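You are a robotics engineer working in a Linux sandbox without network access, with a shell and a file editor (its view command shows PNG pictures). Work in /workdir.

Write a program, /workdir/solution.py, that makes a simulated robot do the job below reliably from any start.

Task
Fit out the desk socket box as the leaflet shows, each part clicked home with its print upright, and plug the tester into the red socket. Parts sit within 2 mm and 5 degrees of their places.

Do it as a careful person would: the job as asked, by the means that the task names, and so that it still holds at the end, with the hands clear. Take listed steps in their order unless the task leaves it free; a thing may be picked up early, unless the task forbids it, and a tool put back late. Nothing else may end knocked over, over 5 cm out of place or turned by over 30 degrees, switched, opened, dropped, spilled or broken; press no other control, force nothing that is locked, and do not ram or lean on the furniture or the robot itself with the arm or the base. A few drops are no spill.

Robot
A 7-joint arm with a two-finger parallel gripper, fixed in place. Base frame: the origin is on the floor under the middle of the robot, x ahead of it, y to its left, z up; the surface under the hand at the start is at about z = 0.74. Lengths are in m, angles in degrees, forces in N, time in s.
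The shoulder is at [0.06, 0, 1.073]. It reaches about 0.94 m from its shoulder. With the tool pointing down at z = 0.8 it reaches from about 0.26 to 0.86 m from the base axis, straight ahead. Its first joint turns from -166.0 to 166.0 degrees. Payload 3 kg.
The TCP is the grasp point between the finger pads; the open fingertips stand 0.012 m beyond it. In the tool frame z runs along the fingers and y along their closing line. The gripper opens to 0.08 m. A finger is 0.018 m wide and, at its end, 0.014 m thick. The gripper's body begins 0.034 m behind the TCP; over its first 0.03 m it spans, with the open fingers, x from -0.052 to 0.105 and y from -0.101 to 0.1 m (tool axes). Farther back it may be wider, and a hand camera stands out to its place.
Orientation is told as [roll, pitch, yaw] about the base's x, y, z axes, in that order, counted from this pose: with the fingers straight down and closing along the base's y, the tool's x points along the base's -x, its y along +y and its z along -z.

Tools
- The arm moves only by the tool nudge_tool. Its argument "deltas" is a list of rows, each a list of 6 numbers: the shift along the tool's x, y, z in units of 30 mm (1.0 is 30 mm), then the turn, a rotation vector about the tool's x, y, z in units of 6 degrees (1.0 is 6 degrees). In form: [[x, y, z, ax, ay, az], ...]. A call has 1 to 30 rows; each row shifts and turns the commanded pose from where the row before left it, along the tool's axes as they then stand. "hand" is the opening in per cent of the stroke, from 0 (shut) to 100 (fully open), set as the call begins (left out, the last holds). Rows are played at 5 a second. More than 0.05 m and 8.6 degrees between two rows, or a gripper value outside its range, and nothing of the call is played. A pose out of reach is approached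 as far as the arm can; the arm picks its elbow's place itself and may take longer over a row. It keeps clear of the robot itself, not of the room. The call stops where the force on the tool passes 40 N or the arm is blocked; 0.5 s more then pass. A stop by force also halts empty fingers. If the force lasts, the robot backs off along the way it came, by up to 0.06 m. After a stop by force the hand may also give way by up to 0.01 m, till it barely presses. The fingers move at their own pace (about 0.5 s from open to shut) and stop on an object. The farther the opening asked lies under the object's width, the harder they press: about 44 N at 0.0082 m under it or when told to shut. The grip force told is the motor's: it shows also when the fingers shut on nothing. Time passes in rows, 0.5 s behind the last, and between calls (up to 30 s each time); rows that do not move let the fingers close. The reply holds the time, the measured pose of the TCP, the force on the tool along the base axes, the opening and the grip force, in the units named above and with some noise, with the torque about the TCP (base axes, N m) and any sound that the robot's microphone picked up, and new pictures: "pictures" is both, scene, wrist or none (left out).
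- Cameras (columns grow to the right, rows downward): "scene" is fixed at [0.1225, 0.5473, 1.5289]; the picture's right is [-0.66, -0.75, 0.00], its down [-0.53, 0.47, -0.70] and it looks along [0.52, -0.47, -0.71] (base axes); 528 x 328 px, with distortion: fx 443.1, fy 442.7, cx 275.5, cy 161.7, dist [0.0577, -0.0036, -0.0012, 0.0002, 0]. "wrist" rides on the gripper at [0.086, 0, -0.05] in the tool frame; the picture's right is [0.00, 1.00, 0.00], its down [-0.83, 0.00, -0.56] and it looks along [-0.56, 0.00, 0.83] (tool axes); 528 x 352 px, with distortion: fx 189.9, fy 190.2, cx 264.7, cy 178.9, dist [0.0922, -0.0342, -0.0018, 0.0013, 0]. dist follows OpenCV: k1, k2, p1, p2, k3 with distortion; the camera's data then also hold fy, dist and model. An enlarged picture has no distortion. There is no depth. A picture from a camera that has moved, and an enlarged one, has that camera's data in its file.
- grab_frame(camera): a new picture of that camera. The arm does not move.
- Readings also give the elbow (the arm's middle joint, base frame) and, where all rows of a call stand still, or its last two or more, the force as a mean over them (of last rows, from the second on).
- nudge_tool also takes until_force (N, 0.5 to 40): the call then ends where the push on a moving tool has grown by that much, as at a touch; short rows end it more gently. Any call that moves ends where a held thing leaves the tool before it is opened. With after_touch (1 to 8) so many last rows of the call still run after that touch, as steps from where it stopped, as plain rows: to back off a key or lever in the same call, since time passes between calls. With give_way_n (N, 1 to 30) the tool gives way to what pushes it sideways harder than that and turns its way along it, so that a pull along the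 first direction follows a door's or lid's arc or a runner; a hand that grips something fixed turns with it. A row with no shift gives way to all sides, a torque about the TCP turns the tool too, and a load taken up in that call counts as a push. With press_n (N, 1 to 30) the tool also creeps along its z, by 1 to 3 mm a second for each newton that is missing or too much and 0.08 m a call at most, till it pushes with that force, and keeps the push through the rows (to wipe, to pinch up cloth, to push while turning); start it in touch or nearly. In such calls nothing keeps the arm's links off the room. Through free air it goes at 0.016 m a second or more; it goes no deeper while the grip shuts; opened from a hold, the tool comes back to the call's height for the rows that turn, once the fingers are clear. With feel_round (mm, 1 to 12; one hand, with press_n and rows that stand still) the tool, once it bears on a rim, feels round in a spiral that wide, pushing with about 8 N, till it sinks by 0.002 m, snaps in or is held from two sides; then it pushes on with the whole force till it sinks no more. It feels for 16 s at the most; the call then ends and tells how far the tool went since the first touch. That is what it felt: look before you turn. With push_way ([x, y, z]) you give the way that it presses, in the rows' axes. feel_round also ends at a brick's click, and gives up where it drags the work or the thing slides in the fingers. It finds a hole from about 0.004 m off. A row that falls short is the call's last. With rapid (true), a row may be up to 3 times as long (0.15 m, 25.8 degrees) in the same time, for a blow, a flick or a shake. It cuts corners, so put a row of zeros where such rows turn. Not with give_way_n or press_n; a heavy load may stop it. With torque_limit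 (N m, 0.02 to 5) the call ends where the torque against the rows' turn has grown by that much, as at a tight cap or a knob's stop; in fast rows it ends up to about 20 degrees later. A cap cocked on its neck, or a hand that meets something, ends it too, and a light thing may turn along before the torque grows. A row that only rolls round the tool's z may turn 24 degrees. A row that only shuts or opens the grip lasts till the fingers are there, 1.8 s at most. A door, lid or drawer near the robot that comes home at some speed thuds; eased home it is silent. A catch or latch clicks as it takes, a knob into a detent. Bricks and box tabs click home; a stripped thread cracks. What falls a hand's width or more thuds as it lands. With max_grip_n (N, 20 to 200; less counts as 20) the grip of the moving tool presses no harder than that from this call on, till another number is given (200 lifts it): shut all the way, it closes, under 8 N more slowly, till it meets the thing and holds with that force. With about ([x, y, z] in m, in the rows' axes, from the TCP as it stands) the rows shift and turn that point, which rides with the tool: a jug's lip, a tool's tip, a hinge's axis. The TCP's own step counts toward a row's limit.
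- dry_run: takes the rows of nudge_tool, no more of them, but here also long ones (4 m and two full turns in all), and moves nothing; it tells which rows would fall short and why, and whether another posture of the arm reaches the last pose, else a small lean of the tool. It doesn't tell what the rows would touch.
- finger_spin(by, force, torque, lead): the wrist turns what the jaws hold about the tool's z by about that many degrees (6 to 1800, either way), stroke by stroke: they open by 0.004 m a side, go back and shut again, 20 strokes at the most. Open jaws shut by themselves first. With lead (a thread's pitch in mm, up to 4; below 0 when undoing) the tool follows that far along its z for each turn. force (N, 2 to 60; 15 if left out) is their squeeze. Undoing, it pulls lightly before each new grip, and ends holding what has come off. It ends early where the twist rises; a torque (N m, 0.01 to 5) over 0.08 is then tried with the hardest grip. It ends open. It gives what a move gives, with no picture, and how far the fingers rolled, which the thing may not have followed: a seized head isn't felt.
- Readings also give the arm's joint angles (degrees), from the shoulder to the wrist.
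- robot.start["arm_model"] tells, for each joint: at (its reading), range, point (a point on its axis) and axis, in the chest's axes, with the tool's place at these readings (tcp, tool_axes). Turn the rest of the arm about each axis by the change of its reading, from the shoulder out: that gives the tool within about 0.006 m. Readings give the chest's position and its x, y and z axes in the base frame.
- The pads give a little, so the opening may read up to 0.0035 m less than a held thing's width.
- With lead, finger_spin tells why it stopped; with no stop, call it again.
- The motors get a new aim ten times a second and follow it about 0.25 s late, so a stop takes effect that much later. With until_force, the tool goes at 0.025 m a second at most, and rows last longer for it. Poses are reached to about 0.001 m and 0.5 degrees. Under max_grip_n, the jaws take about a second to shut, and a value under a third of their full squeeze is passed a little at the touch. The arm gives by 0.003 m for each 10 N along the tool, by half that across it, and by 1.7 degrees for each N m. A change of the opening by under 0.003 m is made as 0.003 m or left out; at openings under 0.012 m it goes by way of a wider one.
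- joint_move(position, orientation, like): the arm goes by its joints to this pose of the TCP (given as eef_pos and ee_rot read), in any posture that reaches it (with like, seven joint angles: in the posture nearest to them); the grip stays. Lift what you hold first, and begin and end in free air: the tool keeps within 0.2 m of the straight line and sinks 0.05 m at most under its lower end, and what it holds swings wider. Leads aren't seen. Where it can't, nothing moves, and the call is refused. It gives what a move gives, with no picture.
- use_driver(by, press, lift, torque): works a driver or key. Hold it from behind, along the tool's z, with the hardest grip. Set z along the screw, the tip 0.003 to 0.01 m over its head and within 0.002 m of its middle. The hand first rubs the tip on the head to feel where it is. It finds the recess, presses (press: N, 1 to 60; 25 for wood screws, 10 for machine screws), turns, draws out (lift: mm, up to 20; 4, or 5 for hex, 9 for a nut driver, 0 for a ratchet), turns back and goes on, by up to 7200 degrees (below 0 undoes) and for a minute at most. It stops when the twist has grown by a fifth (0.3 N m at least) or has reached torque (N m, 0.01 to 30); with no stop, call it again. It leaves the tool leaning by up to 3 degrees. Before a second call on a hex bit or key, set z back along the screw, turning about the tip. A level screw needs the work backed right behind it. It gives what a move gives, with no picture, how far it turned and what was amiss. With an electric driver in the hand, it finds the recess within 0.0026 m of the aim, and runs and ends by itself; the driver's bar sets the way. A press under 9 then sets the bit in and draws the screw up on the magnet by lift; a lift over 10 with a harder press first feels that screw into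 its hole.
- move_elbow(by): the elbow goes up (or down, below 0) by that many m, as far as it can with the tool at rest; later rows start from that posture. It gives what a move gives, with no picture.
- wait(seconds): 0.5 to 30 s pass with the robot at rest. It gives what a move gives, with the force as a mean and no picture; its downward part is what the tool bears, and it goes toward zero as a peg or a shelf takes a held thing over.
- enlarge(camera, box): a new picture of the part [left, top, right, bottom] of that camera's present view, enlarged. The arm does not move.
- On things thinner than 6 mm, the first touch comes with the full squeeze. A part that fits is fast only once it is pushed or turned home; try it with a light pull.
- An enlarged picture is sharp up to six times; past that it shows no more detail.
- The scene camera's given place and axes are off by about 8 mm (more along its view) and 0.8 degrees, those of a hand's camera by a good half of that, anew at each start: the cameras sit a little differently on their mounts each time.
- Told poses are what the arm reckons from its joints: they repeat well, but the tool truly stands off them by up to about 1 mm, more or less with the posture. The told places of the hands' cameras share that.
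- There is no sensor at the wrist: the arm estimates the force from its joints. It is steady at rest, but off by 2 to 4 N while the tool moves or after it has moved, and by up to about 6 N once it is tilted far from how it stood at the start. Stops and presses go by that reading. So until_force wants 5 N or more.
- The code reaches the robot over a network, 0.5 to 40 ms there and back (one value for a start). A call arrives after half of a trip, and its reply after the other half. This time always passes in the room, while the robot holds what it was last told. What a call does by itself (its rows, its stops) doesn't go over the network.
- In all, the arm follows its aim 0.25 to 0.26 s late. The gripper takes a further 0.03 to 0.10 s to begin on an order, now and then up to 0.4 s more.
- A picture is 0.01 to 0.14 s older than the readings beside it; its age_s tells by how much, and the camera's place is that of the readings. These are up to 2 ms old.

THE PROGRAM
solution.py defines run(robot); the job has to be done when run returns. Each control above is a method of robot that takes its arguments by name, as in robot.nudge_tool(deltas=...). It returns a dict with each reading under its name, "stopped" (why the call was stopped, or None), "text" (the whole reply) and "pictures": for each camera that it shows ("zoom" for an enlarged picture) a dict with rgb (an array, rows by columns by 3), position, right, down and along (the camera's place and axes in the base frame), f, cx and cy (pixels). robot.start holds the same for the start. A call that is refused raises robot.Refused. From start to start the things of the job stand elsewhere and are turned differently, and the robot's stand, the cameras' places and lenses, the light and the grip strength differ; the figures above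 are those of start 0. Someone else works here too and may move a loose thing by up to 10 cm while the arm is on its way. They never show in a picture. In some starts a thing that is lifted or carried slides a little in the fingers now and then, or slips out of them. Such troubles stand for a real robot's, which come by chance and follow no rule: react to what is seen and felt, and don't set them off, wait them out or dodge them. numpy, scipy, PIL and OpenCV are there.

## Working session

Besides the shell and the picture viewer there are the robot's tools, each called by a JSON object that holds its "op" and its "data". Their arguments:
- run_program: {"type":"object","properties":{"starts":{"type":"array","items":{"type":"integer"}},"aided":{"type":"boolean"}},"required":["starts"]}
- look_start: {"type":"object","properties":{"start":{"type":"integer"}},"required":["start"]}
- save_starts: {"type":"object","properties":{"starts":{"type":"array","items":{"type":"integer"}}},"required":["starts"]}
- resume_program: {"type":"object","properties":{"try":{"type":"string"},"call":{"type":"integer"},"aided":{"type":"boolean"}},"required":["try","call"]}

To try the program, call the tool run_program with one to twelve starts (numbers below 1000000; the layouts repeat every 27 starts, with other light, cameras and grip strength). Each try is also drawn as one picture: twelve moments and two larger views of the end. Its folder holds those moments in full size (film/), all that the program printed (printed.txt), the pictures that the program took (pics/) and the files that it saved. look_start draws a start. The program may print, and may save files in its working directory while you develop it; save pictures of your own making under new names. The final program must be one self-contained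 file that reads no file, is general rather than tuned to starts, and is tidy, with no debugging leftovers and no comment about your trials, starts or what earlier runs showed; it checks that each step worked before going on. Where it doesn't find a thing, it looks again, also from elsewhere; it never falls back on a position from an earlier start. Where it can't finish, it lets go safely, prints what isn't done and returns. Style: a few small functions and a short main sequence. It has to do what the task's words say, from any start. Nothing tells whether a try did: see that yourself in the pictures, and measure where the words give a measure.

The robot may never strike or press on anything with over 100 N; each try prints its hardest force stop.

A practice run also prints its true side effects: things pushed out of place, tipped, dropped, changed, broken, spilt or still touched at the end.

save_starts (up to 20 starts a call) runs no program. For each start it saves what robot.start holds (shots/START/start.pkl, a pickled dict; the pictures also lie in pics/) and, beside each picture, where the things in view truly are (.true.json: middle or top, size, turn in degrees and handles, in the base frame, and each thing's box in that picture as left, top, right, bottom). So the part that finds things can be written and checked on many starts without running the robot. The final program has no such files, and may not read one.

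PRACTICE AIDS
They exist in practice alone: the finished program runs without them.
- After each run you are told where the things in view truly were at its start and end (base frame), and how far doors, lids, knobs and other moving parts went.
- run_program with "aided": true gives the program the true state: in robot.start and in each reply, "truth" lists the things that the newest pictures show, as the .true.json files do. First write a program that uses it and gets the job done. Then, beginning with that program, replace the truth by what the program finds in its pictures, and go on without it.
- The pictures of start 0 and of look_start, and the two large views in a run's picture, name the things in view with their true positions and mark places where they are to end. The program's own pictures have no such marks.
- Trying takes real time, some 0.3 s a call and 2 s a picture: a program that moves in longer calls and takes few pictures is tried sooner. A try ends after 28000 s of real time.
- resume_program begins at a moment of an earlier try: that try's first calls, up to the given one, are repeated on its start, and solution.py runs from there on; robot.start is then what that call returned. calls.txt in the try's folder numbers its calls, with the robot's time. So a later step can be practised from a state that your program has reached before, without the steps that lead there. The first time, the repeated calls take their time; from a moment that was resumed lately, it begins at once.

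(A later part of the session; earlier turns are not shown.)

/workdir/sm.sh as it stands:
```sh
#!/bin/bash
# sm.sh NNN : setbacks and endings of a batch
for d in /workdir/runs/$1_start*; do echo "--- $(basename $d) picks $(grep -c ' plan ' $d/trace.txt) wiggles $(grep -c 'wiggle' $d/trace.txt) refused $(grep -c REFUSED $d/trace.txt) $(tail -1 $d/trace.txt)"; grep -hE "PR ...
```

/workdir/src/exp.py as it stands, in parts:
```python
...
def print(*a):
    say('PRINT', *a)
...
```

{"op": "run_program", "data": {"starts": [135,137,139,141,143,145,147,149,150,151,153,154]}}

```text
start 135: the program ran to its end; ended at 746 s after 531 calls; force stops 1, the hardest at 40 N; side effects: none; picture: runs/034_start135/film.png
truly, at the start (base frame, m): white socket module middle [0.642, 0.388, 0.761], turned 168.0 degrees; red socket module middle [0.472, 0.25, 0.761], turned 83.0 degrees; switch module middle [0.74, 0.266, 0.751], turned 31.0 degrees; charger module middle [0.578, 0.148, 0.751], turned 102.0 degrees; data module middle [0.836, 0.106, 0.761], turned -99.0 degrees; yellow network jack middle [0.548, -0.067, 0.747], turned 144.0 degrees; blue network jack middle [0.488, 0.111, 0.747], turned -164.0 degrees; socket box bezel middle [0.844, 0.3, 0.746], turned 92.0 degrees; socket tester middle [0.731, -0.123, 0.757], turned -131.0 degrees
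truly, at the end (base frame, m): white socket module middle [0.665, 0.198, 0.773], turned 90.0 degrees; red socket module middle [0.665, 0.145, 0.773], turned 90.0 degrees; switch module middle [0.665, 0.24, 0.774], turned -90.0 degrees; charger module middle [0.665, 0.103, 0.773], turned -90.0 degrees; data module middle [0.665, 0.061, 0.773], turned -90.0 degrees; yellow network jack middle [0.668, 0.073, 0.791], turned -90.0 degrees; blue network jack middle [0.668, 0.05, 0.791], turned -90.0 degrees; socket box bezel middle [0.665, 0.145, 0.786], turned -90.0 degrees; socket tester middle [0.665, 0.145, 0.803], turned -90.0 degrees; leaflet middle [0.994, 0.194, 0.873], turned -89.0 degrees

start 137: the program ran to its end; ended at 790 s after 544 calls; force stops 0; side effects: none; picture: runs/034_start137/film.png
truly, at the start (base frame, m): white socket module middle [0.87, 0.31, 0.761], turned 172.0 degrees; red socket module middle [0.536, 0.191, 0.761], turned -126.0 degrees; switch module middle [0.507, 0.285, 0.751], turned -9.0 degrees; charger module middle [0.397, 0.267, 0.751], turned -25.0 degrees; data module middle [0.5, 0.06, 0.761], turned -145.0 degrees; yellow network jack middle [0.605, -0.132, 0.747], turned -127.0 degrees; blue network jack middle [0.716, -0.257, 0.747], turned 15.0 degrees; socket box bezel middle [0.758, 0.249, 0.746], turned -95.0 degrees; socket tester middle [0.788, -0.209, 0.757], turned 0.0 degrees
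truly, at the end (base frame, m): white socket module middle [0.665, 0.098, 0.773], turned 90.0 degrees; red socket module middle [0.665, 0.045, 0.773], turned 90.0 degrees; switch module middle [0.665, 0.14, 0.774], turned -90.0 degrees; charger module middle [0.665, 0.003, 0.773], turned -90.0 degrees; data module middle [0.665, -0.039, 0.773], turned -90.0 degrees; yellow network jack middle [0.668, -0.027, 0.791], turned -90.0 degrees; blue network jack middle [0.668, -0.05, 0.791], turned -90.0 degrees; socket box bezel middle [0.665, 0.045, 0.786], turned -90.0 degrees; socket tester middle [0.665, 0.045, 0.803], turned -90.0 degrees; leaflet middle [1.01, 0.058, 0.873], turned -91.0 degrees

start 139: the program ran to its end; ended at 868 s after 583 calls; force stops 0; side effects: none; picture: runs/034_start139/film.png
truly, at the start (base frame, m): white socket module middle [0.247, 0.456, 0.761], turned 13.0 degrees; red socket module middle [0.187, 0.673, 0.761], turned -29.0 degrees; switch module middle [0.358, 0.531, 0.751], turned 141.0 degrees; charger module middle [0.474, 0.63, 0.751], turned 136.0 degrees; data module middle [0.495, 0.186, 0.761], turned -38.0 degrees; yellow network jack middle [0.592, 0.427, 0.747], turned 138.0 degrees; blue network jack middle [0.473, 0.448, 0.747], turned -56.0 degrees; socket box bezel middle [0.313, 0.81, 0.746], turned -21.0 degrees; socket tester middle [0.39, 0.393, 0.757], turned -175.0 degrees
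truly, at the end (base frame, m): white socket module middle [0.401, 0.61, 0.773], turned 135.0 degrees; red socket module middle [0.438, 0.573, 0.773], turned -45.0 degrees; switch module middle [0.371, 0.64, 0.774], turned -45.0 degrees; charger module middle [0.468, 0.543, 0.773], turned -45.0 degrees; data module middle [0.498, 0.514, 0.773], turned -45.0 degrees; yellow network jack middle [0.492, 0.524, 0.791], turned -45.0 degrees; blue network jack middle [0.508, 0.508, 0.791], turned -45.0 degrees; socket box bezel middle [0.438, 0.573, 0.786], turned -45.0 degrees; socket tester middle [0.438, 0.573, 0.803], turned -45.0 degrees; leaflet middle [0.653, 0.809, 0.873], turned -52.0 degrees

start 141: the program ran to its end; ended at 729 s after 513 calls; force stops 0; side effects: none; picture: runs/034_start141/film.png
truly, at the start (base frame, m): white socket module middle [0.12, 0.834, 0.761], turned 40.0 degrees; red socket module middle [0.048, 0.738, 0.761], turned 177.0 degrees; switch module middle [0.241, 0.734, 0.751], turned 95.0 degrees; charger module middle [0.289, 0.567, 0.751], turned -178.0 degrees; data module middle [0.562, 0.46, 0.761], turned -95.0 degrees; yellow network jack middle [0.242, 0.814, 0.747], turned -24.0 degrees; blue network jack middle [0.504, 0.574, 0.747], turned 22.0 degrees; socket box bezel middle [-0.094, 0.598, 0.746], turned -164.0 degrees; socket tester middle [0.306, 0.488, 0.757], turned 133.0 degrees
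truly, at the end (base frame, m): white socket module middle [0.202, 0.665, 0.773], turned 0.0 degrees; red socket module middle [0.255, 0.665, 0.773], turned 180.0 degrees; switch module middle [0.16, 0.665, 0.774], turned 0.0 degrees; charger module middle [0.297, 0.665, 0.773], turned 0.0 degrees; data module middle [0.339, 0.665, 0.773], turned 0.0 degrees; yellow network jack middle [0.327, 0.668, 0.791], turned 0.0 degrees; blue network jack middle [0.35, 0.668, 0.791], turned 0.0 degrees; socket box bezel middle [0.255, 0.665, 0.786], turned 0.0 degrees; socket tester middle [0.255, 0.665, 0.803], turned 0.0 degrees; leaflet middle [0.212, 0.995, 0.873], turned 4.0 degrees

start 143: the program ran to its end; ended at 667 s after 489 calls; force stops 0; side effects: none; picture: runs/034_start143/film.png
truly, at the start (base frame, m): white socket module middle [0.501, 0.273, 0.761], turned -152.0 degrees; red socket module middle [0.596, 0.438, 0.761], turned 168.0 degrees; switch module middle [0.628, 0.284, 0.751], turned 26.0 degrees; charger module middle [0.734, 0.176, 0.751], turned -12.0 degrees; data module middle [0.635, -0.116, 0.761], turned -125.0 degrees; yellow network jack middle [0.478, -0.098, 0.747], turned 36.0 degrees; blue network jack middle [0.826, 0.183, 0.747], turned 144.0 degrees; socket box bezel middle [0.479, 0.095, 0.746], turned 147.0 degrees; socket tester middle [0.742, -0.15, 0.757], turned 154.0 degrees
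truly, at the end (base frame, m): white socket module middle [0.665, 0.148, 0.773], turned -90.0 degrees; red socket module middle [0.665, 0.095, 0.773], turned 90.0 degrees; switch module middle [0.665, 0.19, 0.774], turned -90.0 degrees; charger module middle [0.665, 0.053, 0.773], turned -90.0 degrees; data module middle [0.665, 0.011, 0.773], turned -90.0 degrees; yellow network jack middle [0.668, 0.023, 0.791], turned -90.0 degrees; blue network jack middle [0.668, 0.0, 0.791], turned -89.0 degrees; socket box bezel middle [0.665, 0.095, 0.786], turned -90.0 degrees; socket tester middle [0.665, 0.095, 0.803], turned -90.0 degrees; leaflet middle [0.991, 0.165, 0.873], turned -94.0 degrees

start 145: the program ran to its end; ended at 894 s after 609 calls; force stops 0; side effects: none; picture: runs/034_start145/film.png
truly, at the start (base frame, m): white socket module middle [0.287, 0.846, 0.761], turned 112.0 degrees; red socket module middle [0.39, 0.37, 0.761], turned -145.0 degrees; switch module middle [0.516, 0.342, 0.751], turned -1.0 degrees; charger module middle [0.252, 0.539, 0.751], turned 31.0 degrees; data module middle [0.602, 0.573, 0.761], turned 50.0 degrees; yellow network jack middle [0.486, 0.228, 0.747], turned -73.0 degrees; blue network jack middle [0.645, 0.362, 0.747], turned -94.0 degrees; socket box bezel middle [0.415, 0.699, 0.746], turned -42.0 degrees; socket tester middle [0.585, 0.176, 0.757], turned 52.0 degrees
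truly, at the end (base frame, m): white socket module middle [0.472, 0.54, 0.773], turned 135.0 degrees; red socket module middle [0.509, 0.502, 0.773], turned 135.0 degrees; switch module middle [0.442, 0.569, 0.774], turned -45.0 degrees; charger module middle [0.539, 0.472, 0.773], turned -45.0 degrees; data module middle [0.568, 0.443, 0.773], turned -45.0 degrees; yellow network jack middle [0.562, 0.453, 0.791], turned -45.0 degrees; blue network jack middle [0.578, 0.437, 0.791], turned -45.0 degrees; socket box bezel middle [0.509, 0.502, 0.786], turned -45.0 degrees; socket tester middle [0.509, 0.502, 0.803], turned -45.0 degrees; leaflet middle [0.597, 0.821, 0.873], turned -43.0 degrees

start 147: the program ran to its end; ended at 688 s after 499 calls; force stops 0; side effects: none; picture: runs/034_start147/film.png
truly, at the start (base frame, m): white socket module middle [0.57, 0.011, 0.761], turned 44.0 degrees; red socket module middle [0.56, 0.32, 0.761], turned 96.0 degrees; switch module middle [0.79, 0.159, 0.751], turned 154.0 degrees; charger module middle [0.586, 0.441, 0.751], turned -69.0 degrees; data module middle [0.538, 0.194, 0.761], turned 22.0 degrees; yellow network jack middle [0.797, 0.063, 0.747], turned 91.0 degrees; blue network jack middle [0.471, 0.002, 0.747], turned -79.0 degrees; socket box bezel middle [0.753, 0.36, 0.746], turned -66.0 degrees; socket tester middle [0.671, -0.18, 0.757], turned 43.0 degrees
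truly, at the end (base frame, m): white socket module middle [0.665, 0.148, 0.773], turned 90.0 degrees; red socket module middle [0.665, 0.095, 0.773], turned 90.0 degrees; switch module middle [0.665, 0.19, 0.774], turned -90.0 degrees; charger module middle [0.665, 0.053, 0.773], turned -90.0 degrees; data module middle [0.665, 0.011, 0.773], turned -90.0 degrees; yellow network jack middle [0.668, 0.023, 0.791], turned -90.0 degrees; blue network jack middle [0.668, 0.0, 0.791], turned -90.0 degrees; socket box bezel middle [0.665, 0.095, 0.786], turned -90.0 degrees; socket tester middle [0.665, 0.095, 0.803], turned -90.0 degrees; leaflet middle [0.974, 0.17, 0.873], turned -93.0 degrees

start 149: the program ran to its end; ended at 725 s after 504 calls; force stops 1, the hardest at 41 N; side effects: none; picture: runs/034_start149/film.png
truly, at the start (base frame, m): white socket module middle [0.342, 0.522, 0.761], turned -166.0 degrees; red socket module middle [0.394, 0.585, 0.761], turned -120.0 degrees; switch module middle [0.283, 0.749, 0.751], turned 111.0 degrees; charger module middle [0.293, 0.636, 0.751], turned -124.0 degrees; data module middle [0.421, 0.366, 0.761], turned 100.0 degrees; yellow network jack middle [0.367, 0.421, 0.747], turned 142.0 degrees; blue network jack middle [0.6, 0.42, 0.747], turned 66.0 degrees; socket box bezel middle [0.551, 0.714, 0.746], turned -45.0 degrees; socket tester middle [0.671, 0.516, 0.757], turned -157.0 degrees
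truly, at the end (base frame, m): white socket module middle [0.436, 0.646, 0.773], turned -45.0 degrees; red socket module middle [0.474, 0.608, 0.773], turned -45.0 degrees; switch module middle [0.407, 0.675, 0.774], turned -45.0 degrees; charger module middle [0.503, 0.579, 0.773], turned -45.0 degrees; data module middle [0.533, 0.549, 0.773], turned -45.0 degrees; yellow network jack middle [0.527, 0.559, 0.791], turned -45.0 degrees; blue network jack middle [0.543, 0.543, 0.791], turned -45.0 degrees; socket box bezel middle [0.474, 0.608, 0.786], turned -45.0 degrees; socket tester middle [0.474, 0.608, 0.803], turned -45.0 degrees; leaflet middle [0.616, 0.881, 0.873], turned -43.0 degrees

start 150: the program ran to its end; ended at 750 s after 533 calls; force stops 0; side effects: none; picture: runs/034_start150/film.png
truly, at the start (base frame, m): white socket module middle [0.475, 0.332, 0.761], turned 151.0 degrees; red socket module middle [0.521, 0.22, 0.761], turned -3.0 degrees; switch module middle [0.778, 0.081, 0.751], turned 18.0 degrees; charger module middle [0.769, 0.228, 0.751], turned -163.0 degrees; data module middle [0.425, -0.078, 0.761], turned 164.0 degrees; yellow network jack middle [0.622, 0.256, 0.747], turned 143.0 degrees; blue network jack middle [0.751, -0.09, 0.747], turned 115.0 degrees; socket box bezel middle [0.732, 0.428, 0.746], turned 89.0 degrees; socket tester middle [0.541, 0.086, 0.757], turned 4.0 degrees
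truly, at the end (base frame, m): white socket module middle [0.665, 0.148, 0.773], turned -90.0 degrees; red socket module middle [0.665, 0.095, 0.773], turned 90.0 degrees; switch module middle [0.665, 0.19, 0.774], turned -90.0 degrees; charger module middle [0.665, 0.053, 0.773], turned -90.0 degrees; data module middle [0.665, 0.012, 0.773], turned -90.0 degrees; yellow network jack middle [0.668, 0.023, 0.791], turned -90.0 degrees; blue network jack middle [0.668, 0.0, 0.791], turned -90.0 degrees; socket box bezel middle [0.665, 0.095, 0.786], turned -90.0 degrees; socket tester middle [0.665, 0.095, 0.803], turned -90.0 degrees; leaflet middle [0.991, 0.127, 0.873], turned -89.0 degrees

start 151: the program ran to its end; ended at 727 s after 501 calls; force stops 0; side effects: none; picture: runs/034_start151/film.png
truly, at the start (base frame, m): white socket module middle [0.521, 0.345, 0.761], turned -137.0 degrees; red socket module middle [0.503, 0.013, 0.761], turned -102.0 degrees; switch module middle [0.688, 0.223, 0.751], turned 61.0 degrees; charger module middle [0.587, 0.26, 0.751], turned -119.0 degrees; data module middle [0.756, -0.05, 0.761], turned 56.0 degrees; yellow network jack middle [0.636, -0.225, 0.747], turned 138.0 degrees; blue network jack middle [0.612, -0.006, 0.747], turned -31.0 degrees; socket box bezel middle [0.801, 0.225, 0.746], turned 106.0 degrees; socket tester middle [0.472, -0.308, 0.757], turned -13.0 degrees
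truly, at the end (base frame, m): white socket module middle [0.665, 0.048, 0.773], turned -90.0 degrees; red socket module middle [0.665, -0.005, 0.773], turned 90.0 degrees; switch module middle [0.665, 0.09, 0.774], turned -90.0 degrees; charger module middle [0.665, -0.047, 0.773], turned -90.0 degrees; data module middle [0.665, -0.089, 0.773], turned -90.0 degrees; yellow network jack middle [0.668, -0.077, 0.791], turned -90.0 degrees; blue network jack middle [0.668, -0.1, 0.791], turned -90.0 degrees; socket box bezel middle [0.665, -0.005, 0.786], turned -90.0 degrees; socket tester middle [0.665, -0.005, 0.803], turned -90.0 degrees; leaflet middle [0.978, 0.113, 0.873], turned -91.0 degrees

start 153: the program ran to its end; ended at 812 s after 530 calls; force stops 0; side effects: none; picture: runs/034_start153/film.png
truly, at the start (base frame, m): white socket module middle [0.153, 0.482, 0.761], turned 169.0 degrees; red socket module middle [0.274, 0.767, 0.761], turned -8.0 degrees; switch module middle [0.282, 0.619, 0.751], turned -71.0 degrees; charger module middle [0.462, 0.427, 0.751], turned -61.0 degrees; data module middle [0.357, 0.377, 0.761], turned 113.0 degrees; yellow network jack middle [0.505, 0.28, 0.747], turned -169.0 degrees; blue network jack middle [0.635, 0.123, 0.747], turned 146.0 degrees; socket box bezel middle [0.502, 0.626, 0.746], turned -23.0 degrees; socket tester middle [0.744, 0.328, 0.757], turned -112.0 degrees
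truly, at the end (base frame, m): white socket module middle [0.472, 0.54, 0.773], turned -45.0 degrees; red socket module middle [0.509, 0.502, 0.773], turned 135.0 degrees; switch module middle [0.442, 0.569, 0.774], turned -45.0 degrees; charger module middle [0.539, 0.472, 0.773], turned -45.0 degrees; data module middle [0.568, 0.443, 0.773], turned -45.0 degrees; yellow network jack middle [0.562, 0.453, 0.791], turned -45.0 degrees; blue network jack middle [0.578, 0.437, 0.791], turned -45.0 degrees; socket box bezel middle [0.509, 0.502, 0.786], turned -45.0 degrees; socket tester middle [0.509, 0.502, 0.803], turned -45.0 degrees; leaflet middle [0.625, 0.823, 0.873], turned -40.0 degrees

start 154: the program ran to its end; ended at 723 s after 502 calls; force stops 1, the hardest at 44 N; side effects: none; picture: runs/034_start154/film.png
truly, at the start (base frame, m): white socket module middle [0.228, 0.709, 0.761], turned -33.0 degrees; red socket module middle [0.252, 0.503, 0.761], turned 103.0 degrees; switch module middle [0.52, 0.418, 0.751], turned 71.0 degrees; charger module middle [0.384, 0.518, 0.751], turned 91.0 degrees; data module middle [0.622, 0.413, 0.761], turned 138.0 degrees; yellow network jack middle [0.44, 0.464, 0.747], turned 90.0 degrees; blue network jack middle [0.386, 0.357, 0.747], turned -159.0 degrees; socket box bezel middle [0.439, 0.719, 0.746], turned -56.0 degrees; socket tester middle [0.712, 0.385, 0.757], turned -74.0 degrees
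truly, at the end (base frame, m): white socket module middle [0.401, 0.61, 0.773], turned -45.0 degrees; red socket module middle [0.438, 0.573, 0.773], turned -45.0 degrees; switch module middle [0.371, 0.64, 0.774], turned -45.0 degrees; charger module middle [0.468, 0.543, 0.773], turned -45.0 degrees; data module middle [0.498, 0.514, 0.773], turned -45.0 degrees; yellow network jack middle [0.492, 0.524, 0.791], turned -45.0 degrees; blue network jack middle [0.508, 0.508, 0.791], turned -45.0 degrees; socket box bezel middle [0.438, 0.573, 0.786], turned -45.0 degrees; socket tester middle [0.438, 0.573, 0.803], turned -45.0 degrees; leaflet middle [0.609, 0.834, 0.873], turned -36.0 degrees
```

```bash
cd /workdir && ./sm.sh 034; ls shots | head -30; ls shots/0; cat shots/0/pics/*scene*.true.json 2>/dev/null | head -c 2500
```

```text
--- 034_start135 picks 17 wiggles 6 refused 0 [531] real 864 cpu 115
[531] All parts are home, and tester is plugged in. 
--- 034_start137 picks 18 wiggles 1 refused 1 [543] real 889 cpu 114
[207] held thing left tool [235] held thing left tool [543] All parts are home, and tester is plugged in. 
--- 034_start139 picks 19 wiggles 1 refused 0 [583] real 913 cpu 131
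[129] charger has slipped out of fingers. [155] held thing left tool [382] held thing left tool [466] held thing left tool [583] All parts are home, and tester is plugged in. 
--- 034_start141 picks 17 wiggles 0 refused 1 [512] real 832 cpu 110
[512] All parts are home, and tester is plugged in. 
--- 034_start143 picks 16 wiggles 1 refused 1 [488] real 790 cpu 105
[488] All parts are home, and tester is plugged in. 
--- 034_start145 picks 21 wiggles 2 refused 0 [609] real 958 cpu 146
[91] white did not come up with hand. [171] held thing left tool [251] charger did not come up with hand. [542] fingers missed tester. [609] All parts are home, and tester is plugged in. 
--- 034_start147 picks 16 wiggles 1 refused 0 [499] real 803 cpu 106
[499] All parts are home, and tester is plugged in. 
--- 034_start149 picks 16 wiggles 1 refused 0 [504] real 836 cpu 114
[504] All parts are home, and tester is plugged in. 
--- 034_start150 picks 18 wiggles 0 refused 0 [533] real 842 cpu 113
[533] All parts are home, and tester is plugged in. 
--- 034_start151 picks 16 wiggles 3 refused 0 [501] real 823 cpu 109
[32] red did not come up with hand. [501] All parts are home, and tester is plugged in. 
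--- 034_start153 picks 18 wiggles 1 refused 0 [530] real 868 cpu 121
[180] held thing left tool [344] blue did not come up with hand. [530] All parts are home, and tester is plugged in. 
--- 034_start154 picks 16 wiggles 3 refused 0 [502] real 824 cpu 112
[306] held thing left tool [502] All parts are home, and tester is plugged in. 
0
1
10
11
12
13
14
15
16
17
18
19
2
27
28
29
3
30
31
32
33
34
35
36
37
38
39
4
40
41
pics
start.pkl
{"time_s": 0.0, "things": [{"name": "white socket module", "centre": [0.642, 0.388, 0.761], "size": [0.045, 0.045, 0.042], "yaw": 168.0, "tilt": 0, "foot_top_z": [0.74, 0.782], "box": [152, 238, 184, 274]}, {"name": "red socket module", "centre": [0.472, 0.25, 0.761], "size": [0.045, 0.045, 0.042], "yaw": 83.0, "tilt": 0, "foot_top_z": [0.74, 0.782], "box": [258, 251, 290, 290]}, {"name": "switch module", "centre": [0.74, 0.266, 0.751], "size": [0.022, 0.045, 0.044], "yaw": 31.0, "tilt": 90, "foot_top_z": [0.74, 0.762], "box": [178, 188, 205, 213]}, {"name": "charger module", "centre": [0.578, 0.148, 0.751], "size": [0.022, 0.045, 0.042], "yaw": 102.0, "tilt": 90, "foot_top_z": [0.74, 0.762], "box": [263, 201, 290, 228]}, {"name": "data module", "centre": [0.836, 0.106, 0.761], "size": [0.045, 0.045, 0.042], "yaw": -99.0, "tilt": 0, "foot_top_z": [0.74, 0.782], "box": [210, 130, 234, 158]}, {"name": "yellow network jack", "centre": [0.548, -0.067, 0.747], "size": [0.015, 0.017, 0.031], "yaw": 144.0, "tilt": 90, "foot_top_z": [0.74, 0.755], "box": [345, 169, 355, 182]}, {"name": "blue network jack", "centre": [0.488, 0.111, 0.747], "size": [0.015, 0.017, 0.031], "yaw": -164.0, "tilt": 90, "foot_top_z": [0.74, 0.755], "box": [308, 224, 324, 239]}, {"name": "socket box bezel", "centre": [0.844, 0.3, 0.746], "size": [0.244, 0.058, 0.012], "yaw": 92.0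, "tilt": 0, "foot_top_z": [0.74, 0.752], "box": [103, 152, 204, 220]}, {"name": "socket tester", "centre": [0.731, -0.123, 0.757], "size": [0.038, 0.034, 0.055], "yaw": -131.0, "tilt": 90, "foot_top_z": [0.74, 0.774], "box": [306, 120, 322, 137]}]}
```

View /workdir/runs/034_start135/film.png

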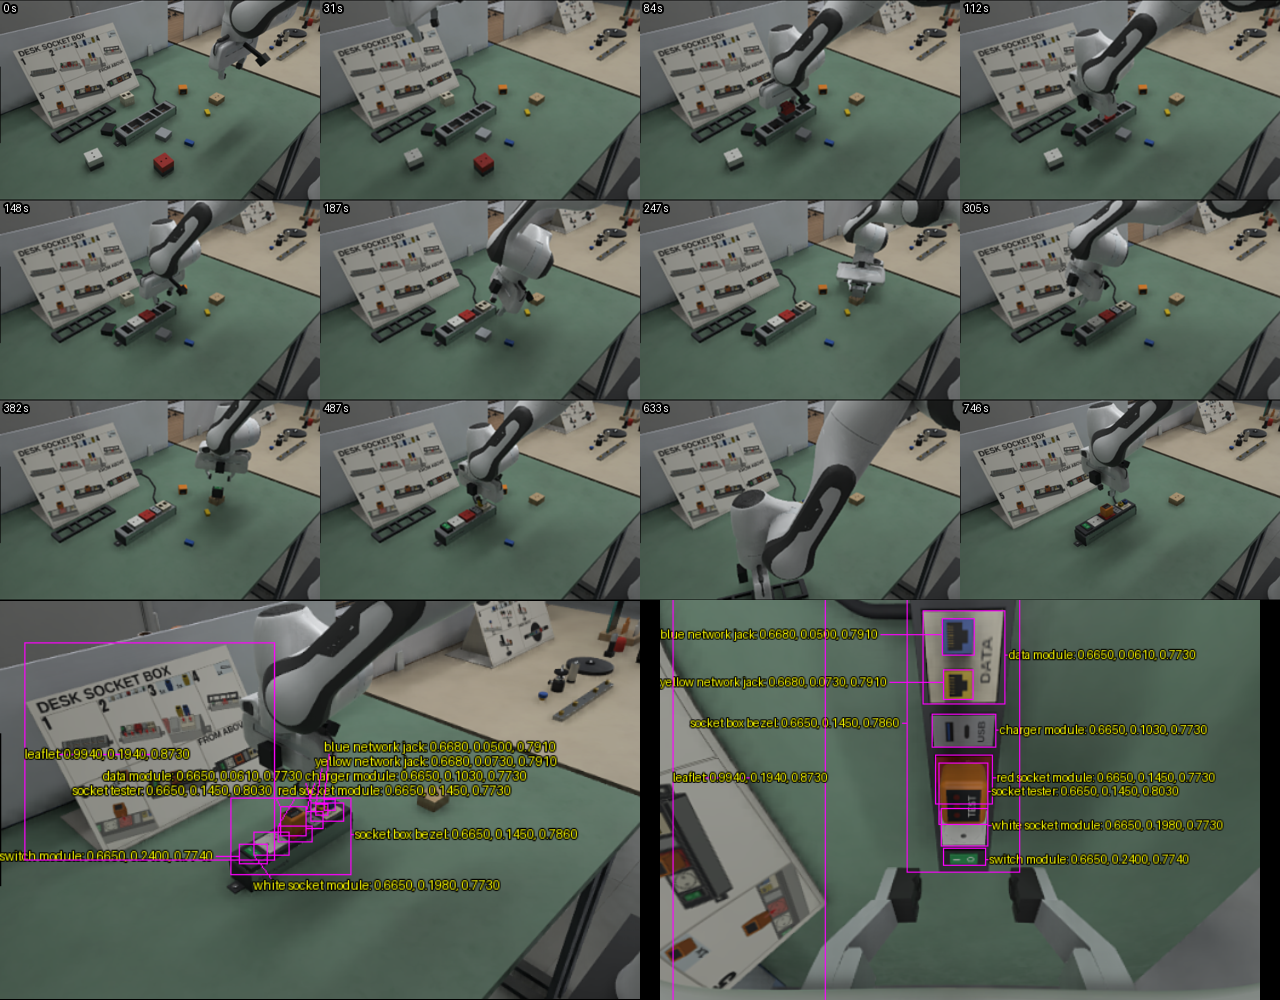

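```bash
cd /workdir && grep -n "pic " runs/034_start135/trace.txt | head -30; cat showm.py | head -30
```

```text
2:[2] pic 0 find_box
3:[3] pic 1 find_box
4:[4] pic 2 find_box
6:[6] pic 3 look_round
8:[8] pic 4 look_round
10:[10] pic 5 look_round
12:[12] pic 6 look_round
15:[14] pic 7 survey
17:[16] pic 8 survey
19:[18] pic 9 survey
23:[20] pic 10 recheck
25:[21] pic 11 inspect
29:[23] pic 12 check_place
33:[26] pic 13 check_place
45:[37] pic 14 check_hold
58:[49] pic 15 check_home
62:[51] pic 16 recheck
64:[52] pic 17 inspect
68:[54] pic 18 check_place
72:[57] pic 19 check_place
81:[65] pic 20 check_hold
92:[75] pic 21 check_home
96:[77] pic 22 recheck
98:[78] pic 23 inspect
102:[80] pic 24 check_place
106:[83] pic 25 check_place
117:[93] pic 26 check_hold
128:[103] pic 27 check_home
132:[105] pic 28 recheck
134:[106] pic 29 inspect
# showm.py "[(run,pic),...]" cols scale [raw]
from dev import *
import sys,functools
loadlog=functools.cache(loadlog); ims=[]; sc=float(sys.argv[3])
for r,k in eval(sys.argv[1]):
    L=loadlog(r); l=L[k]; nxt=L[min(k+1,len(L)-1)]; th,v=logview(l)
    if not 'measure' in l['tag']:
        for n,T in nxt['poses'].items():
            if T is not None and not (nxt['held'] and not l['held']): th[n].pose=T
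    im=overlay(v,list(th.values()) if len(sys.argv)<5 else [])
    cv2.putText(im,f"{r} {k} {l['tag'].split('/')[-3]}",(4,14),0,0.5,(0,255,255),1); ims.append(cv2.resize(im,None,fx=sc,fy=sc,interpolation=cv2.INTER_AREA))
sheet(ims,int(sys.argv[2]))
```

```bash
cd /workdir && export OMP_NUM_THREADS=1 && python3 showm.py "[('034_start135',k) for k in (11,13,15,17,19,21)]" 3 0.6 raw && python3 -c "
from PIL import Image; print(Image.open('tmp/m.png').size)"
```

```text
(951, 422)
```

View /workdir/tmp/m.png

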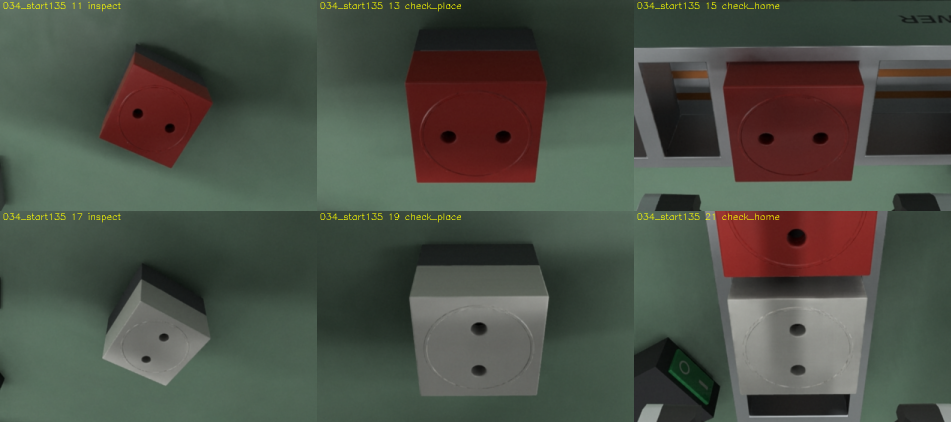

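{"op": "run_program", "data": {"starts": [136,138,140,142,144,146,148,152,164,166,168,172]}}

```text
start 136: the program ran to its end; ended at 753 s after 535 calls; force stops 0; side effects: none; picture: runs/035_start136/film.png
truly, at the start (base frame, m): white socket module middle [0.796, 0.47, 0.761], turned -17.0 degrees; red socket module middle [0.584, 0.38, 0.761], turned 132.0 degrees; switch module middle [0.7, 0.362, 0.751], turned -131.0 degrees; charger module middle [0.5, 0.25, 0.751], turned 5.0 degrees; data module middle [0.421, -0.01, 0.761], turned 105.0 degrees; yellow network jack middle [0.468, -0.106, 0.747], turned 41.0 degrees; blue network jack middle [0.607, -0.123, 0.747], turned 143.0 degrees; socket box bezel middle [0.823, 0.219, 0.746], turned 87.0 degrees; socket tester middle [0.695, -0.106, 0.757], turned 130.0 degrees
truly, at the end (base frame, m): white socket module middle [0.665, 0.198, 0.773], turned 90.0 degrees; red socket module middle [0.665, 0.145, 0.773], turned -90.0 degrees; switch module middle [0.665, 0.24, 0.774], turned -90.0 degrees; charger module middle [0.665, 0.103, 0.773], turned -90.0 degrees; data module middle [0.665, 0.062, 0.773], turned -90.0 degrees; yellow network jack middle [0.668, 0.073, 0.791], turned -90.0 degrees; blue network jack middle [0.668, 0.05, 0.791], turned -90.0 degrees; socket box bezel middle [0.665, 0.145, 0.786], turned -90.0 degrees; socket tester middle [0.665, 0.145, 0.803], turned -90.0 degrees; leaflet middle [0.998, 0.222, 0.873], turned -88.0 degrees

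start 138: the program ran to its end; ended at 833 s after 557 calls; force stops 0; side effects: none; picture: runs/035_start138/film.png
truly, at the start (base frame, m): white socket module middle [0.463, 0.441, 0.761], turned 51.0 degrees; red socket module middle [0.368, 0.62, 0.761], turned 113.0 degrees; switch module middle [0.4, 0.498, 0.751], turned 177.0 degrees; charger module middle [0.656, 0.546, 0.751], turned -34.0 degrees; data module middle [0.632, 0.307, 0.761], turned 70.0 degrees; yellow network jack middle [0.667, 0.629, 0.747], turned 68.0 degrees; blue network jack middle [0.721, 0.321, 0.747], turned 24.0 degrees; socket box bezel middle [0.501, 0.723, 0.746], turned 144.0 degrees; socket tester middle [0.505, 0.372, 0.757], turned -105.0 degrees
truly, at the end (base frame, m): white socket module middle [0.542, 0.54, 0.773], turned 135.0 degrees; red socket module middle [0.58, 0.502, 0.773], turned -45.0 degrees; switch module middle [0.513, 0.569, 0.774], turned -45.0 degrees; charger module middle [0.609, 0.472, 0.773], turned -45.0 degrees; data module middle [0.639, 0.443, 0.773], turned -45.0 degrees; yellow network jack middle [0.633, 0.453, 0.791], turned -45.0 degrees; blue network jack middle [0.649, 0.437, 0.791], turned -45.0 degrees; socket box bezel middle [0.58, 0.502, 0.786], turned -45.0 degrees; socket tester middle [0.58, 0.502, 0.803], turned -45.0 degrees; leaflet middle [0.708, 0.792, 0.873], turned -43.0 degrees

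start 140: the program ran to its end; ended at 730 s after 510 calls; force stops 0; side effects: none; picture: runs/035_start140/film.png
truly, at the start (base frame, m): white socket module middle [0.477, 0.341, 0.761], turned -177.0 degrees; red socket module middle [0.353, 0.733, 0.761], turned -78.0 degrees; switch module middle [0.702, 0.461, 0.751], turned -63.0 degrees; charger module middle [0.242, 0.615, 0.751], turned -115.0 degrees; data module middle [0.761, 0.268, 0.761], turned -167.0 degrees; yellow network jack middle [0.609, 0.546, 0.747], turned -17.0 degrees; blue network jack middle [0.734, 0.358, 0.747], turned -10.0 degrees; socket box bezel middle [0.451, 0.591, 0.746], turned -112.0 degrees; socket tester middle [0.574, 0.263, 0.757], turned 3.0 degrees
truly, at the end (base frame, m): white socket module middle [0.542, 0.469, 0.773], turned -45.0 degrees; red socket module middle [0.58, 0.431, 0.773], turned -45.0 degrees; switch module middle [0.513, 0.499, 0.774], turned -45.0 degrees; charger module middle [0.609, 0.402, 0.773], turned -45.0 degrees; data module middle [0.639, 0.372, 0.773], turned -45.0 degrees; yellow network jack middle [0.633, 0.382, 0.791], turned -45.0 degrees; blue network jack middle [0.649, 0.366, 0.791], turned -45.0 degrees; socket box bezel middle [0.58, 0.431, 0.786], turned -45.0 degrees; socket tester middle [0.58, 0.431, 0.803], turned -45.0 degrees; leaflet middle [0.756, 0.716, 0.873], turned -45.0 degrees

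start 142: the program ran to its end; ended at 982 s after 652 calls; force stops 0; side effects: none; picture: runs/035_start142/film.png
truly, at the start (base frame, m): white socket module middle [0.427, 0.415, 0.761], turned 55.0 degrees; red socket module middle [0.664, 0.32, 0.761], turned 29.0 degrees; switch module middle [0.562, 0.267, 0.751], turned -179.0 degrees; charger module middle [0.728, 0.418, 0.751], turned -165.0 degrees; data module middle [0.678, -0.36, 0.761], turned -32.0 degrees; yellow network jack middle [0.643, -0.116, 0.747], turned -176.0 degrees; blue network jack middle [0.818, 0.01, 0.747], turned -115.0 degrees; socket box bezel middle [0.752, 0.22, 0.746], turned -86.0 degrees; socket tester middle [0.528, 0.093, 0.757], turned 154.0 degrees
truly, at the end (base frame, m): white socket module middle [0.665, 0.148, 0.773], turned 90.0 degrees; red socket module middle [0.665, 0.095, 0.773], turned 90.0 degrees; switch module middle [0.665, 0.19, 0.774], turned -90.0 degrees; charger module middle [0.665, 0.053, 0.773], turned -90.0 degrees; data module middle [0.665, 0.011, 0.773], turned -90.0 degrees; yellow network jack middle [0.668, 0.023, 0.791], turned -90.0 degrees; blue network jack middle [0.668, 0.0, 0.791], turned -90.0 degrees; socket box bezel middle [0.665, 0.095, 0.786], turned -90.0 degrees; socket tester middle [0.665, 0.095, 0.803], turned -90.0 degrees; leaflet middle [0.999, 0.192, 0.873], turned -90.0 degrees

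start 144: the program ran to its end; ended at 693 s after 499 calls; force stops 0; side effects: none; picture: runs/035_start144/film.png
truly, at the start (base frame, m): white socket module middle [0.185, 0.559, 0.761], turned 153.0 degrees; red socket module middle [0.027, 0.551, 0.761], turned -163.0 degrees; switch module middle [0.021, 0.795, 0.751], turned 81.0 degrees; charger module middle [0.04, 0.469, 0.751], turned -100.0 degrees; data module middle [0.264, 0.658, 0.761], turned 134.0 degrees; yellow network jack middle [0.173, 0.449, 0.747], turned -12.0 degrees; blue network jack middle [0.306, 0.444, 0.747], turned -120.0 degrees; socket box bezel middle [-0.149, 0.679, 0.746], turned -98.0 degrees; socket tester middle [0.27, 0.844, 0.764], turned 50.0 degrees
truly, at the end (base frame, m): white socket module middle [0.002, 0.665, 0.773], turned 180.0 degrees; red socket module middle [0.055, 0.665, 0.773], turned 180.0 degrees; switch module middle [-0.04, 0.665, 0.774], turned 0.0 degrees; charger module middle [0.097, 0.665, 0.773], turned 0.0 degrees; data module middle [0.139, 0.665, 0.773], turned 0.0 degrees; yellow network jack middle [0.128, 0.668, 0.791], turned 0.0 degrees; blue network jack middle [0.15, 0.668, 0.791], turned 0.0 degrees; socket box bezel middle [0.055, 0.665, 0.786], turned 0.0 degrees; socket tester middle [0.055, 0.665, 0.803], turned 0.0 degrees; leaflet middle [0.022, 1.004, 0.873], turned 0.0 degrees

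start 146: the program ran to its end; ended at 873 s after 616 calls; force stops 1, the hardest at 44 N; side effects: none; picture: runs/035_start146/film.png
truly, at the start (base frame, m): white socket module middle [0.097, 0.712, 0.761], turned 103.0 degrees; red socket module middle [0.269, 0.486, 0.761], turned -49.0 degrees; switch module middle [0.535, 0.695, 0.751], turned 148.0 degrees; charger module middle [0.272, 0.606, 0.751], turned 86.0 degrees; data module middle [0.393, 0.498, 0.761], turned 113.0 degrees; yellow network jack middle [0.433, 0.685, 0.747], turned -119.0 degrees; blue network jack middle [0.327, 0.541, 0.747], turned 161.0 degrees; socket box bezel middle [0.307, 0.81, 0.746], turned -33.0 degrees; socket tester middle [0.535, 0.532, 0.757], turned 120.0 degrees
truly, at the end (base frame, m): white socket module middle [0.33, 0.681, 0.773], turned 135.0 degrees; red socket module middle [0.368, 0.643, 0.773], turned 135.0 degrees; switch module middle [0.301, 0.711, 0.774], turned -45.0 degrees; charger module middle [0.397, 0.614, 0.773], turned -45.0 degrees; data module middle [0.427, 0.584, 0.773], turned -45.0 degrees; yellow network jack middle [0.421, 0.594, 0.791], turned -45.0 degrees; blue network jack middle [0.437, 0.579, 0.791], turned -45.0 degrees; socket box bezel middle [0.368, 0.643, 0.786], turned -45.0 degrees; socket tester middle [0.368, 0.644, 0.803], turned -45.0 degrees; leaflet middle [0.513, 0.951, 0.873], turned -50.0 degrees

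start 148: the program ran to its end; ended at 715 s after 501 calls; force stops 0; side effects: none; picture: runs/035_start148/film.png
truly, at the start (base frame, m): white socket module middle [0.587, 0.132, 0.761], turned 153.0 degrees; red socket module middle [0.585, 0.276, 0.761], turned 23.0 degrees; switch module middle [0.703, 0.256, 0.751], turned -178.0 degrees; charger module middle [0.35, 0.207, 0.751], turned -85.0 degrees; data module middle [0.521, -0.144, 0.761], turned 95.0 degrees; yellow network jack middle [0.729, -0.059, 0.747], turned -65.0 degrees; blue network jack middle [0.565, 0.065, 0.747], turned 42.0 degrees; socket box bezel middle [0.818, 0.169, 0.746], turned 107.0 degrees; socket tester middle [0.647, -0.164, 0.757], turned -15.0 degrees
truly, at the end (base frame, m): white socket module middle [0.665, 0.148, 0.773], turned 90.0 degrees; red socket module middle [0.665, 0.095, 0.773], turned 90.0 degrees; switch module middle [0.665, 0.19, 0.774], turned -90.0 degrees; charger module middle [0.665, 0.053, 0.773], turned -90.0 degrees; data module middle [0.665, 0.011, 0.773], turned -90.0 degrees; yellow network jack middle [0.668, 0.023, 0.791], turned -90.0 degrees; blue network jack middle [0.668, 0.0, 0.791], turned -90.0 degrees; socket box bezel middle [0.665, 0.095, 0.786], turned -90.0 degrees; socket tester middle [0.665, 0.095, 0.803], turned -90.0 degrees; leaflet middle [1.002, 0.14, 0.873], turned -89.0 degrees

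start 152: the program ran to its end; ended at 899 s after 616 calls; force stops 0; side effects: none; picture: runs/035_start152/film.png
truly, at the start (base frame, m): white socket module middle [0.275, 0.54, 0.761], turned -128.0 degrees; red socket module middle [0.335, 0.497, 0.761], turned 60.0 degrees; switch module middle [0.575, 0.603, 0.751], turned 73.0 degrees; charger module middle [0.215, 0.673, 0.751], turned 130.0 degrees; data module middle [0.712, 0.446, 0.761], turned 108.0 degrees; yellow network jack middle [0.35, 0.368, 0.747], turned 0.0 degrees; blue network jack middle [0.441, 0.47, 0.747], turned -29.0 degrees; socket box bezel middle [0.403, 0.767, 0.746], turned 153.0 degrees; socket tester middle [0.631, 0.384, 0.757], turned -69.0 degrees
truly, at the end (base frame, m): white socket module middle [0.436, 0.575, 0.773], turned -45.0 degrees; red socket module middle [0.474, 0.537, 0.773], turned 135.0 degrees; switch module middle [0.407, 0.605, 0.774], turned -45.0 degrees; charger module middle [0.503, 0.508, 0.773], turned -45.0 degrees; data module middle [0.533, 0.478, 0.773], turned -45.0 degrees; yellow network jack middle [0.527, 0.488, 0.791], turned -46.0 degrees; blue network jack middle [0.543, 0.472, 0.791], turned -46.0 degrees; socket box bezel middle [0.474, 0.537, 0.786], turned -45.0 degrees; socket tester middle [0.474, 0.537, 0.803], turned -45.0 degrees; leaflet middle [0.68, 0.802, 0.873], turned -43.0 degrees

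start 164: the program ran to its end; ended at 746 s after 515 calls; force stops 0; side effects: none; picture: runs/035_start164/film.png
truly, at the start (base frame, m): white socket module middle [0.87, 0.31, 0.761], turned 172.0 degrees; red socket module middle [0.536, 0.191, 0.761], turned -126.0 degrees; switch module middle [0.507, 0.285, 0.751], turned -9.0 degrees; charger module middle [0.397, 0.267, 0.751], turned -25.0 degrees; data module middle [0.5, 0.06, 0.761], turned -145.0 degrees; yellow network jack middle [0.605, -0.132, 0.747], turned -127.0 degrees; blue network jack middle [0.716, -0.257, 0.747], turned 15.0 degrees; socket box bezel middle [0.758, 0.249, 0.746], turned -95.0 degrees; socket tester middle [0.788, -0.209, 0.757], turned 0.0 degrees
truly, at the end (base frame, m): white socket module middle [0.665, 0.098, 0.773], turned -90.0 degrees; red socket module middle [0.665, 0.045, 0.773], turned 90.0 degrees; switch module middle [0.665, 0.14, 0.774], turned -90.0 degrees; charger module middle [0.665, 0.003, 0.773], turned -90.0 degrees; data module middle [0.665, -0.039, 0.773], turned -90.0 degrees; yellow network jack middle [0.668, -0.027, 0.791], turned -90.0 degrees; blue network jack middle [0.668, -0.05, 0.791], turned -89.0 degrees; socket box bezel middle [0.665, 0.045, 0.786], turned -90.0 degrees; socket tester middle [0.665, 0.045, 0.803], turned -90.0 degrees; leaflet middle [1.01, 0.058, 0.873], turned -91.0 degrees

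start 166: the program ran to its end; ended at 869 s after 602 calls; force stops 0; side effects: none; picture: runs/035_start166/film.png
truly, at the start (base frame, m): white socket module middle [0.247, 0.456, 0.761], turned 13.0 degrees; red socket module middle [0.187, 0.673, 0.761], turned -29.0 degrees; switch module middle [0.358, 0.531, 0.751], turned 141.0 degrees; charger module middle [0.474, 0.63, 0.751], turned 136.0 degrees; data module middle [0.495, 0.186, 0.761], turned -38.0 degrees; yellow network jack middle [0.592, 0.427, 0.747], turned 138.0 degrees; blue network jack middle [0.473, 0.448, 0.747], turned -56.0 degrees; socket box bezel middle [0.313, 0.81, 0.746], turned -21.0 degrees; socket tester middle [0.39, 0.393, 0.757], turned -175.0 degrees
truly, at the end (base frame, m): white socket module middle [0.401, 0.61, 0.773], turned 135.0 degrees; red socket module middle [0.438, 0.573, 0.773], turned -45.0 degrees; switch module middle [0.371, 0.64, 0.774], turned -45.0 degrees; charger module middle [0.468, 0.543, 0.773], turned -45.0 degrees; data module middle [0.498, 0.514, 0.773], turned -45.0 degrees; yellow network jack middle [0.492, 0.524, 0.791], turned -44.0 degrees; blue network jack middle [0.508, 0.508, 0.791], turned -45.0 degrees; socket box bezel middle [0.438, 0.573, 0.786], turned -45.0 degrees; socket tester middle [0.438, 0.573, 0.803], turned -45.0 degrees; leaflet middle [0.653, 0.809, 0.873], turned -52.0 degrees

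start 168: the program ran to its end; ended at 771 s after 542 calls; force stops 0; side effects: none; picture: runs/035_start168/film.png
truly, at the start (base frame, m): white socket module middle [0.12, 0.834, 0.761], turned 40.0 degrees; red socket module middle [0.048, 0.738, 0.761], turned 177.0 degrees; switch module middle [0.241, 0.734, 0.751], turned 95.0 degrees; charger module middle [0.289, 0.567, 0.751], turned -178.0 degrees; data module middle [0.562, 0.46, 0.761], turned -95.0 degrees; yellow network jack middle [0.242, 0.814, 0.747], turned -24.0 degrees; blue network jack middle [0.504, 0.574, 0.747], turned 22.0 degrees; socket box bezel middle [-0.094, 0.598, 0.746], turned -164.0 degrees; socket tester middle [0.306, 0.488, 0.757], turned 133.0 degrees
truly, at the end (base frame, m): white socket module middle [0.202, 0.665, 0.773], turned 0.0 degrees; red socket module middle [0.255, 0.665, 0.773], turned -180.0 degrees; switch module middle [0.16, 0.665, 0.774], turned 0.0 degrees; charger module middle [0.297, 0.665, 0.773], turned 0.0 degrees; data module middle [0.339, 0.665, 0.773], turned 0.0 degrees; yellow network jack middle [0.327, 0.668, 0.791], turned 0.0 degrees; blue network jack middle [0.35, 0.668, 0.791], turned 0.0 degrees; socket box bezel middle [0.255, 0.665, 0.786], turned 0.0 degrees; socket tester middle [0.255, 0.665, 0.803], turned 0.0 degrees; leaflet middle [0.212, 0.995, 0.873], turned 4.0 degrees

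start 172: the program ran to its end; ended at 694 s after 481 calls; force stops 0; side effects: none; picture: runs/035_start172/film.png
truly, at the start (base frame, m): white socket module middle [0.287, 0.846, 0.761], turned 112.0 degrees; red socket module middle [0.39, 0.37, 0.761], turned -145.0 degrees; switch module middle [0.516, 0.342, 0.751], turned -1.0 degrees; charger module middle [0.252, 0.539, 0.751], turned 31.0 degrees; data module middle [0.602, 0.573, 0.761], turned 50.0 degrees; yellow network jack middle [0.486, 0.228, 0.747], turned -73.0 degrees; blue network jack middle [0.645, 0.362, 0.747], turned -94.0 degrees; socket box bezel middle [0.415, 0.699, 0.746], turned -42.0 degrees; socket tester middle [0.585, 0.176, 0.757], turned 52.0 degrees
truly, at the end (base frame, m): white socket module middle [0.471, 0.54, 0.773], turned -45.0 degrees; red socket module middle [0.509, 0.502, 0.773], turned 135.0 degrees; switch module middle [0.442, 0.569, 0.774], turned -45.0 degrees; charger module middle [0.539, 0.472, 0.773], turned -45.0 degrees; data module middle [0.568, 0.443, 0.773], turned -45.0 degrees; yellow network jack middle [0.562, 0.453, 0.791], turned -45.0 degrees; blue network jack middle [0.578, 0.437, 0.791], turned -44.0 degrees; socket box bezel middle [0.509, 0.502, 0.786], turned -45.0 degrees; socket tester middle [0.509, 0.502, 0.803], turned -45.0 degrees; leaflet middle [0.597, 0.821, 0.873], turned -43.0 degrees
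```

```bash
cd /workdir && ./sm.sh 035; for d in runs/03[45]_start*; do echo -n "$(basename $d):$(grep -c ' snap\| click' $d/trace.txt) "; done; echo; wc -l solution.py
```

```text
--- 035_start136 picks 18 wiggles 1 refused 1 [534] real 883 cpu 115
[534] All parts are home, and tester is plugged in. 
--- 035_start138 picks 18 wiggles 4 refused 0 [557] real 925 cpu 122
[557] All parts are home, and tester is plugged in. 
--- 035_start140 picks 17 wiggles 0 refused 0 [510] real 836 cpu 105
[510] All parts are home, and tester is plugged in. 
--- 035_start142 picks 22 wiggles 2 refused 0 [652] real 1032 cpu 133
[35] held thing left tool [366] blue did not come up with hand. [393] held thing left tool [453] held thing left tool [546] held thing left tool [652] All parts are home, and tester is plugged in. 
--- 035_start144 picks 16 wiggles 1 refused 0 [499] real 867 cpu 111
[499] All parts are home, and tester is plugged in. 
--- 035_start146 picks 20 wiggles 2 refused 0 [616] real 994 cpu 134
[275] yellow is other way round. [616] All parts are home, and tester is plugged in. 
--- 035_start148 picks 16 wiggles 2 refused 0 [501] real 814 cpu 99
[501] All parts are home, and tester is plugged in. 
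--- 035_start152 picks 21 wiggles 1 refused 0 [616] real 1002 cpu 143
[58] held thing left tool [82] held thing left tool [481] held thing left tool [616] All parts are home, and tester is plugged in. 
--- 035_start164 picks 17 wiggles 4 refused 1 [514] real 873 cpu 103
[514] All parts are home, and tester is plugged in. 
--- 035_start166 picks 20 wiggles 2 refused 0 [602] real 994 cpu 128
[356] fingers met something on way to blue. [412] blue finds no footing. [602] All parts are home, and tester is plugged in. 
--- 035_start168 picks 18 wiggles 1 refused 2 [540] real 864 cpu 112
[117] fingers missed charger. [540] All parts are home, and tester is plugged in. 
--- 035_start172 picks 16 wiggles 4 refused 0 [481] real 841 cpu 105
[481] All parts are home, and tester is plugged in. 
034_start135:9 034_start137:9 034_start139:9 034_start141:9 034_start143:9 034_start145:9 034_start147:9 034_start149:9 034_start150:9 034_start151:9 034_start153:9 034_start154:9 035_start136:9 035_start138:9 035_start140:9 035_start142:9 035_start144:9 035_start146:9 035_start148:9 035_start152:9 035_start164:9 035_start166:9 035_start168:9 035_start172:9 
1891 solution.py
```

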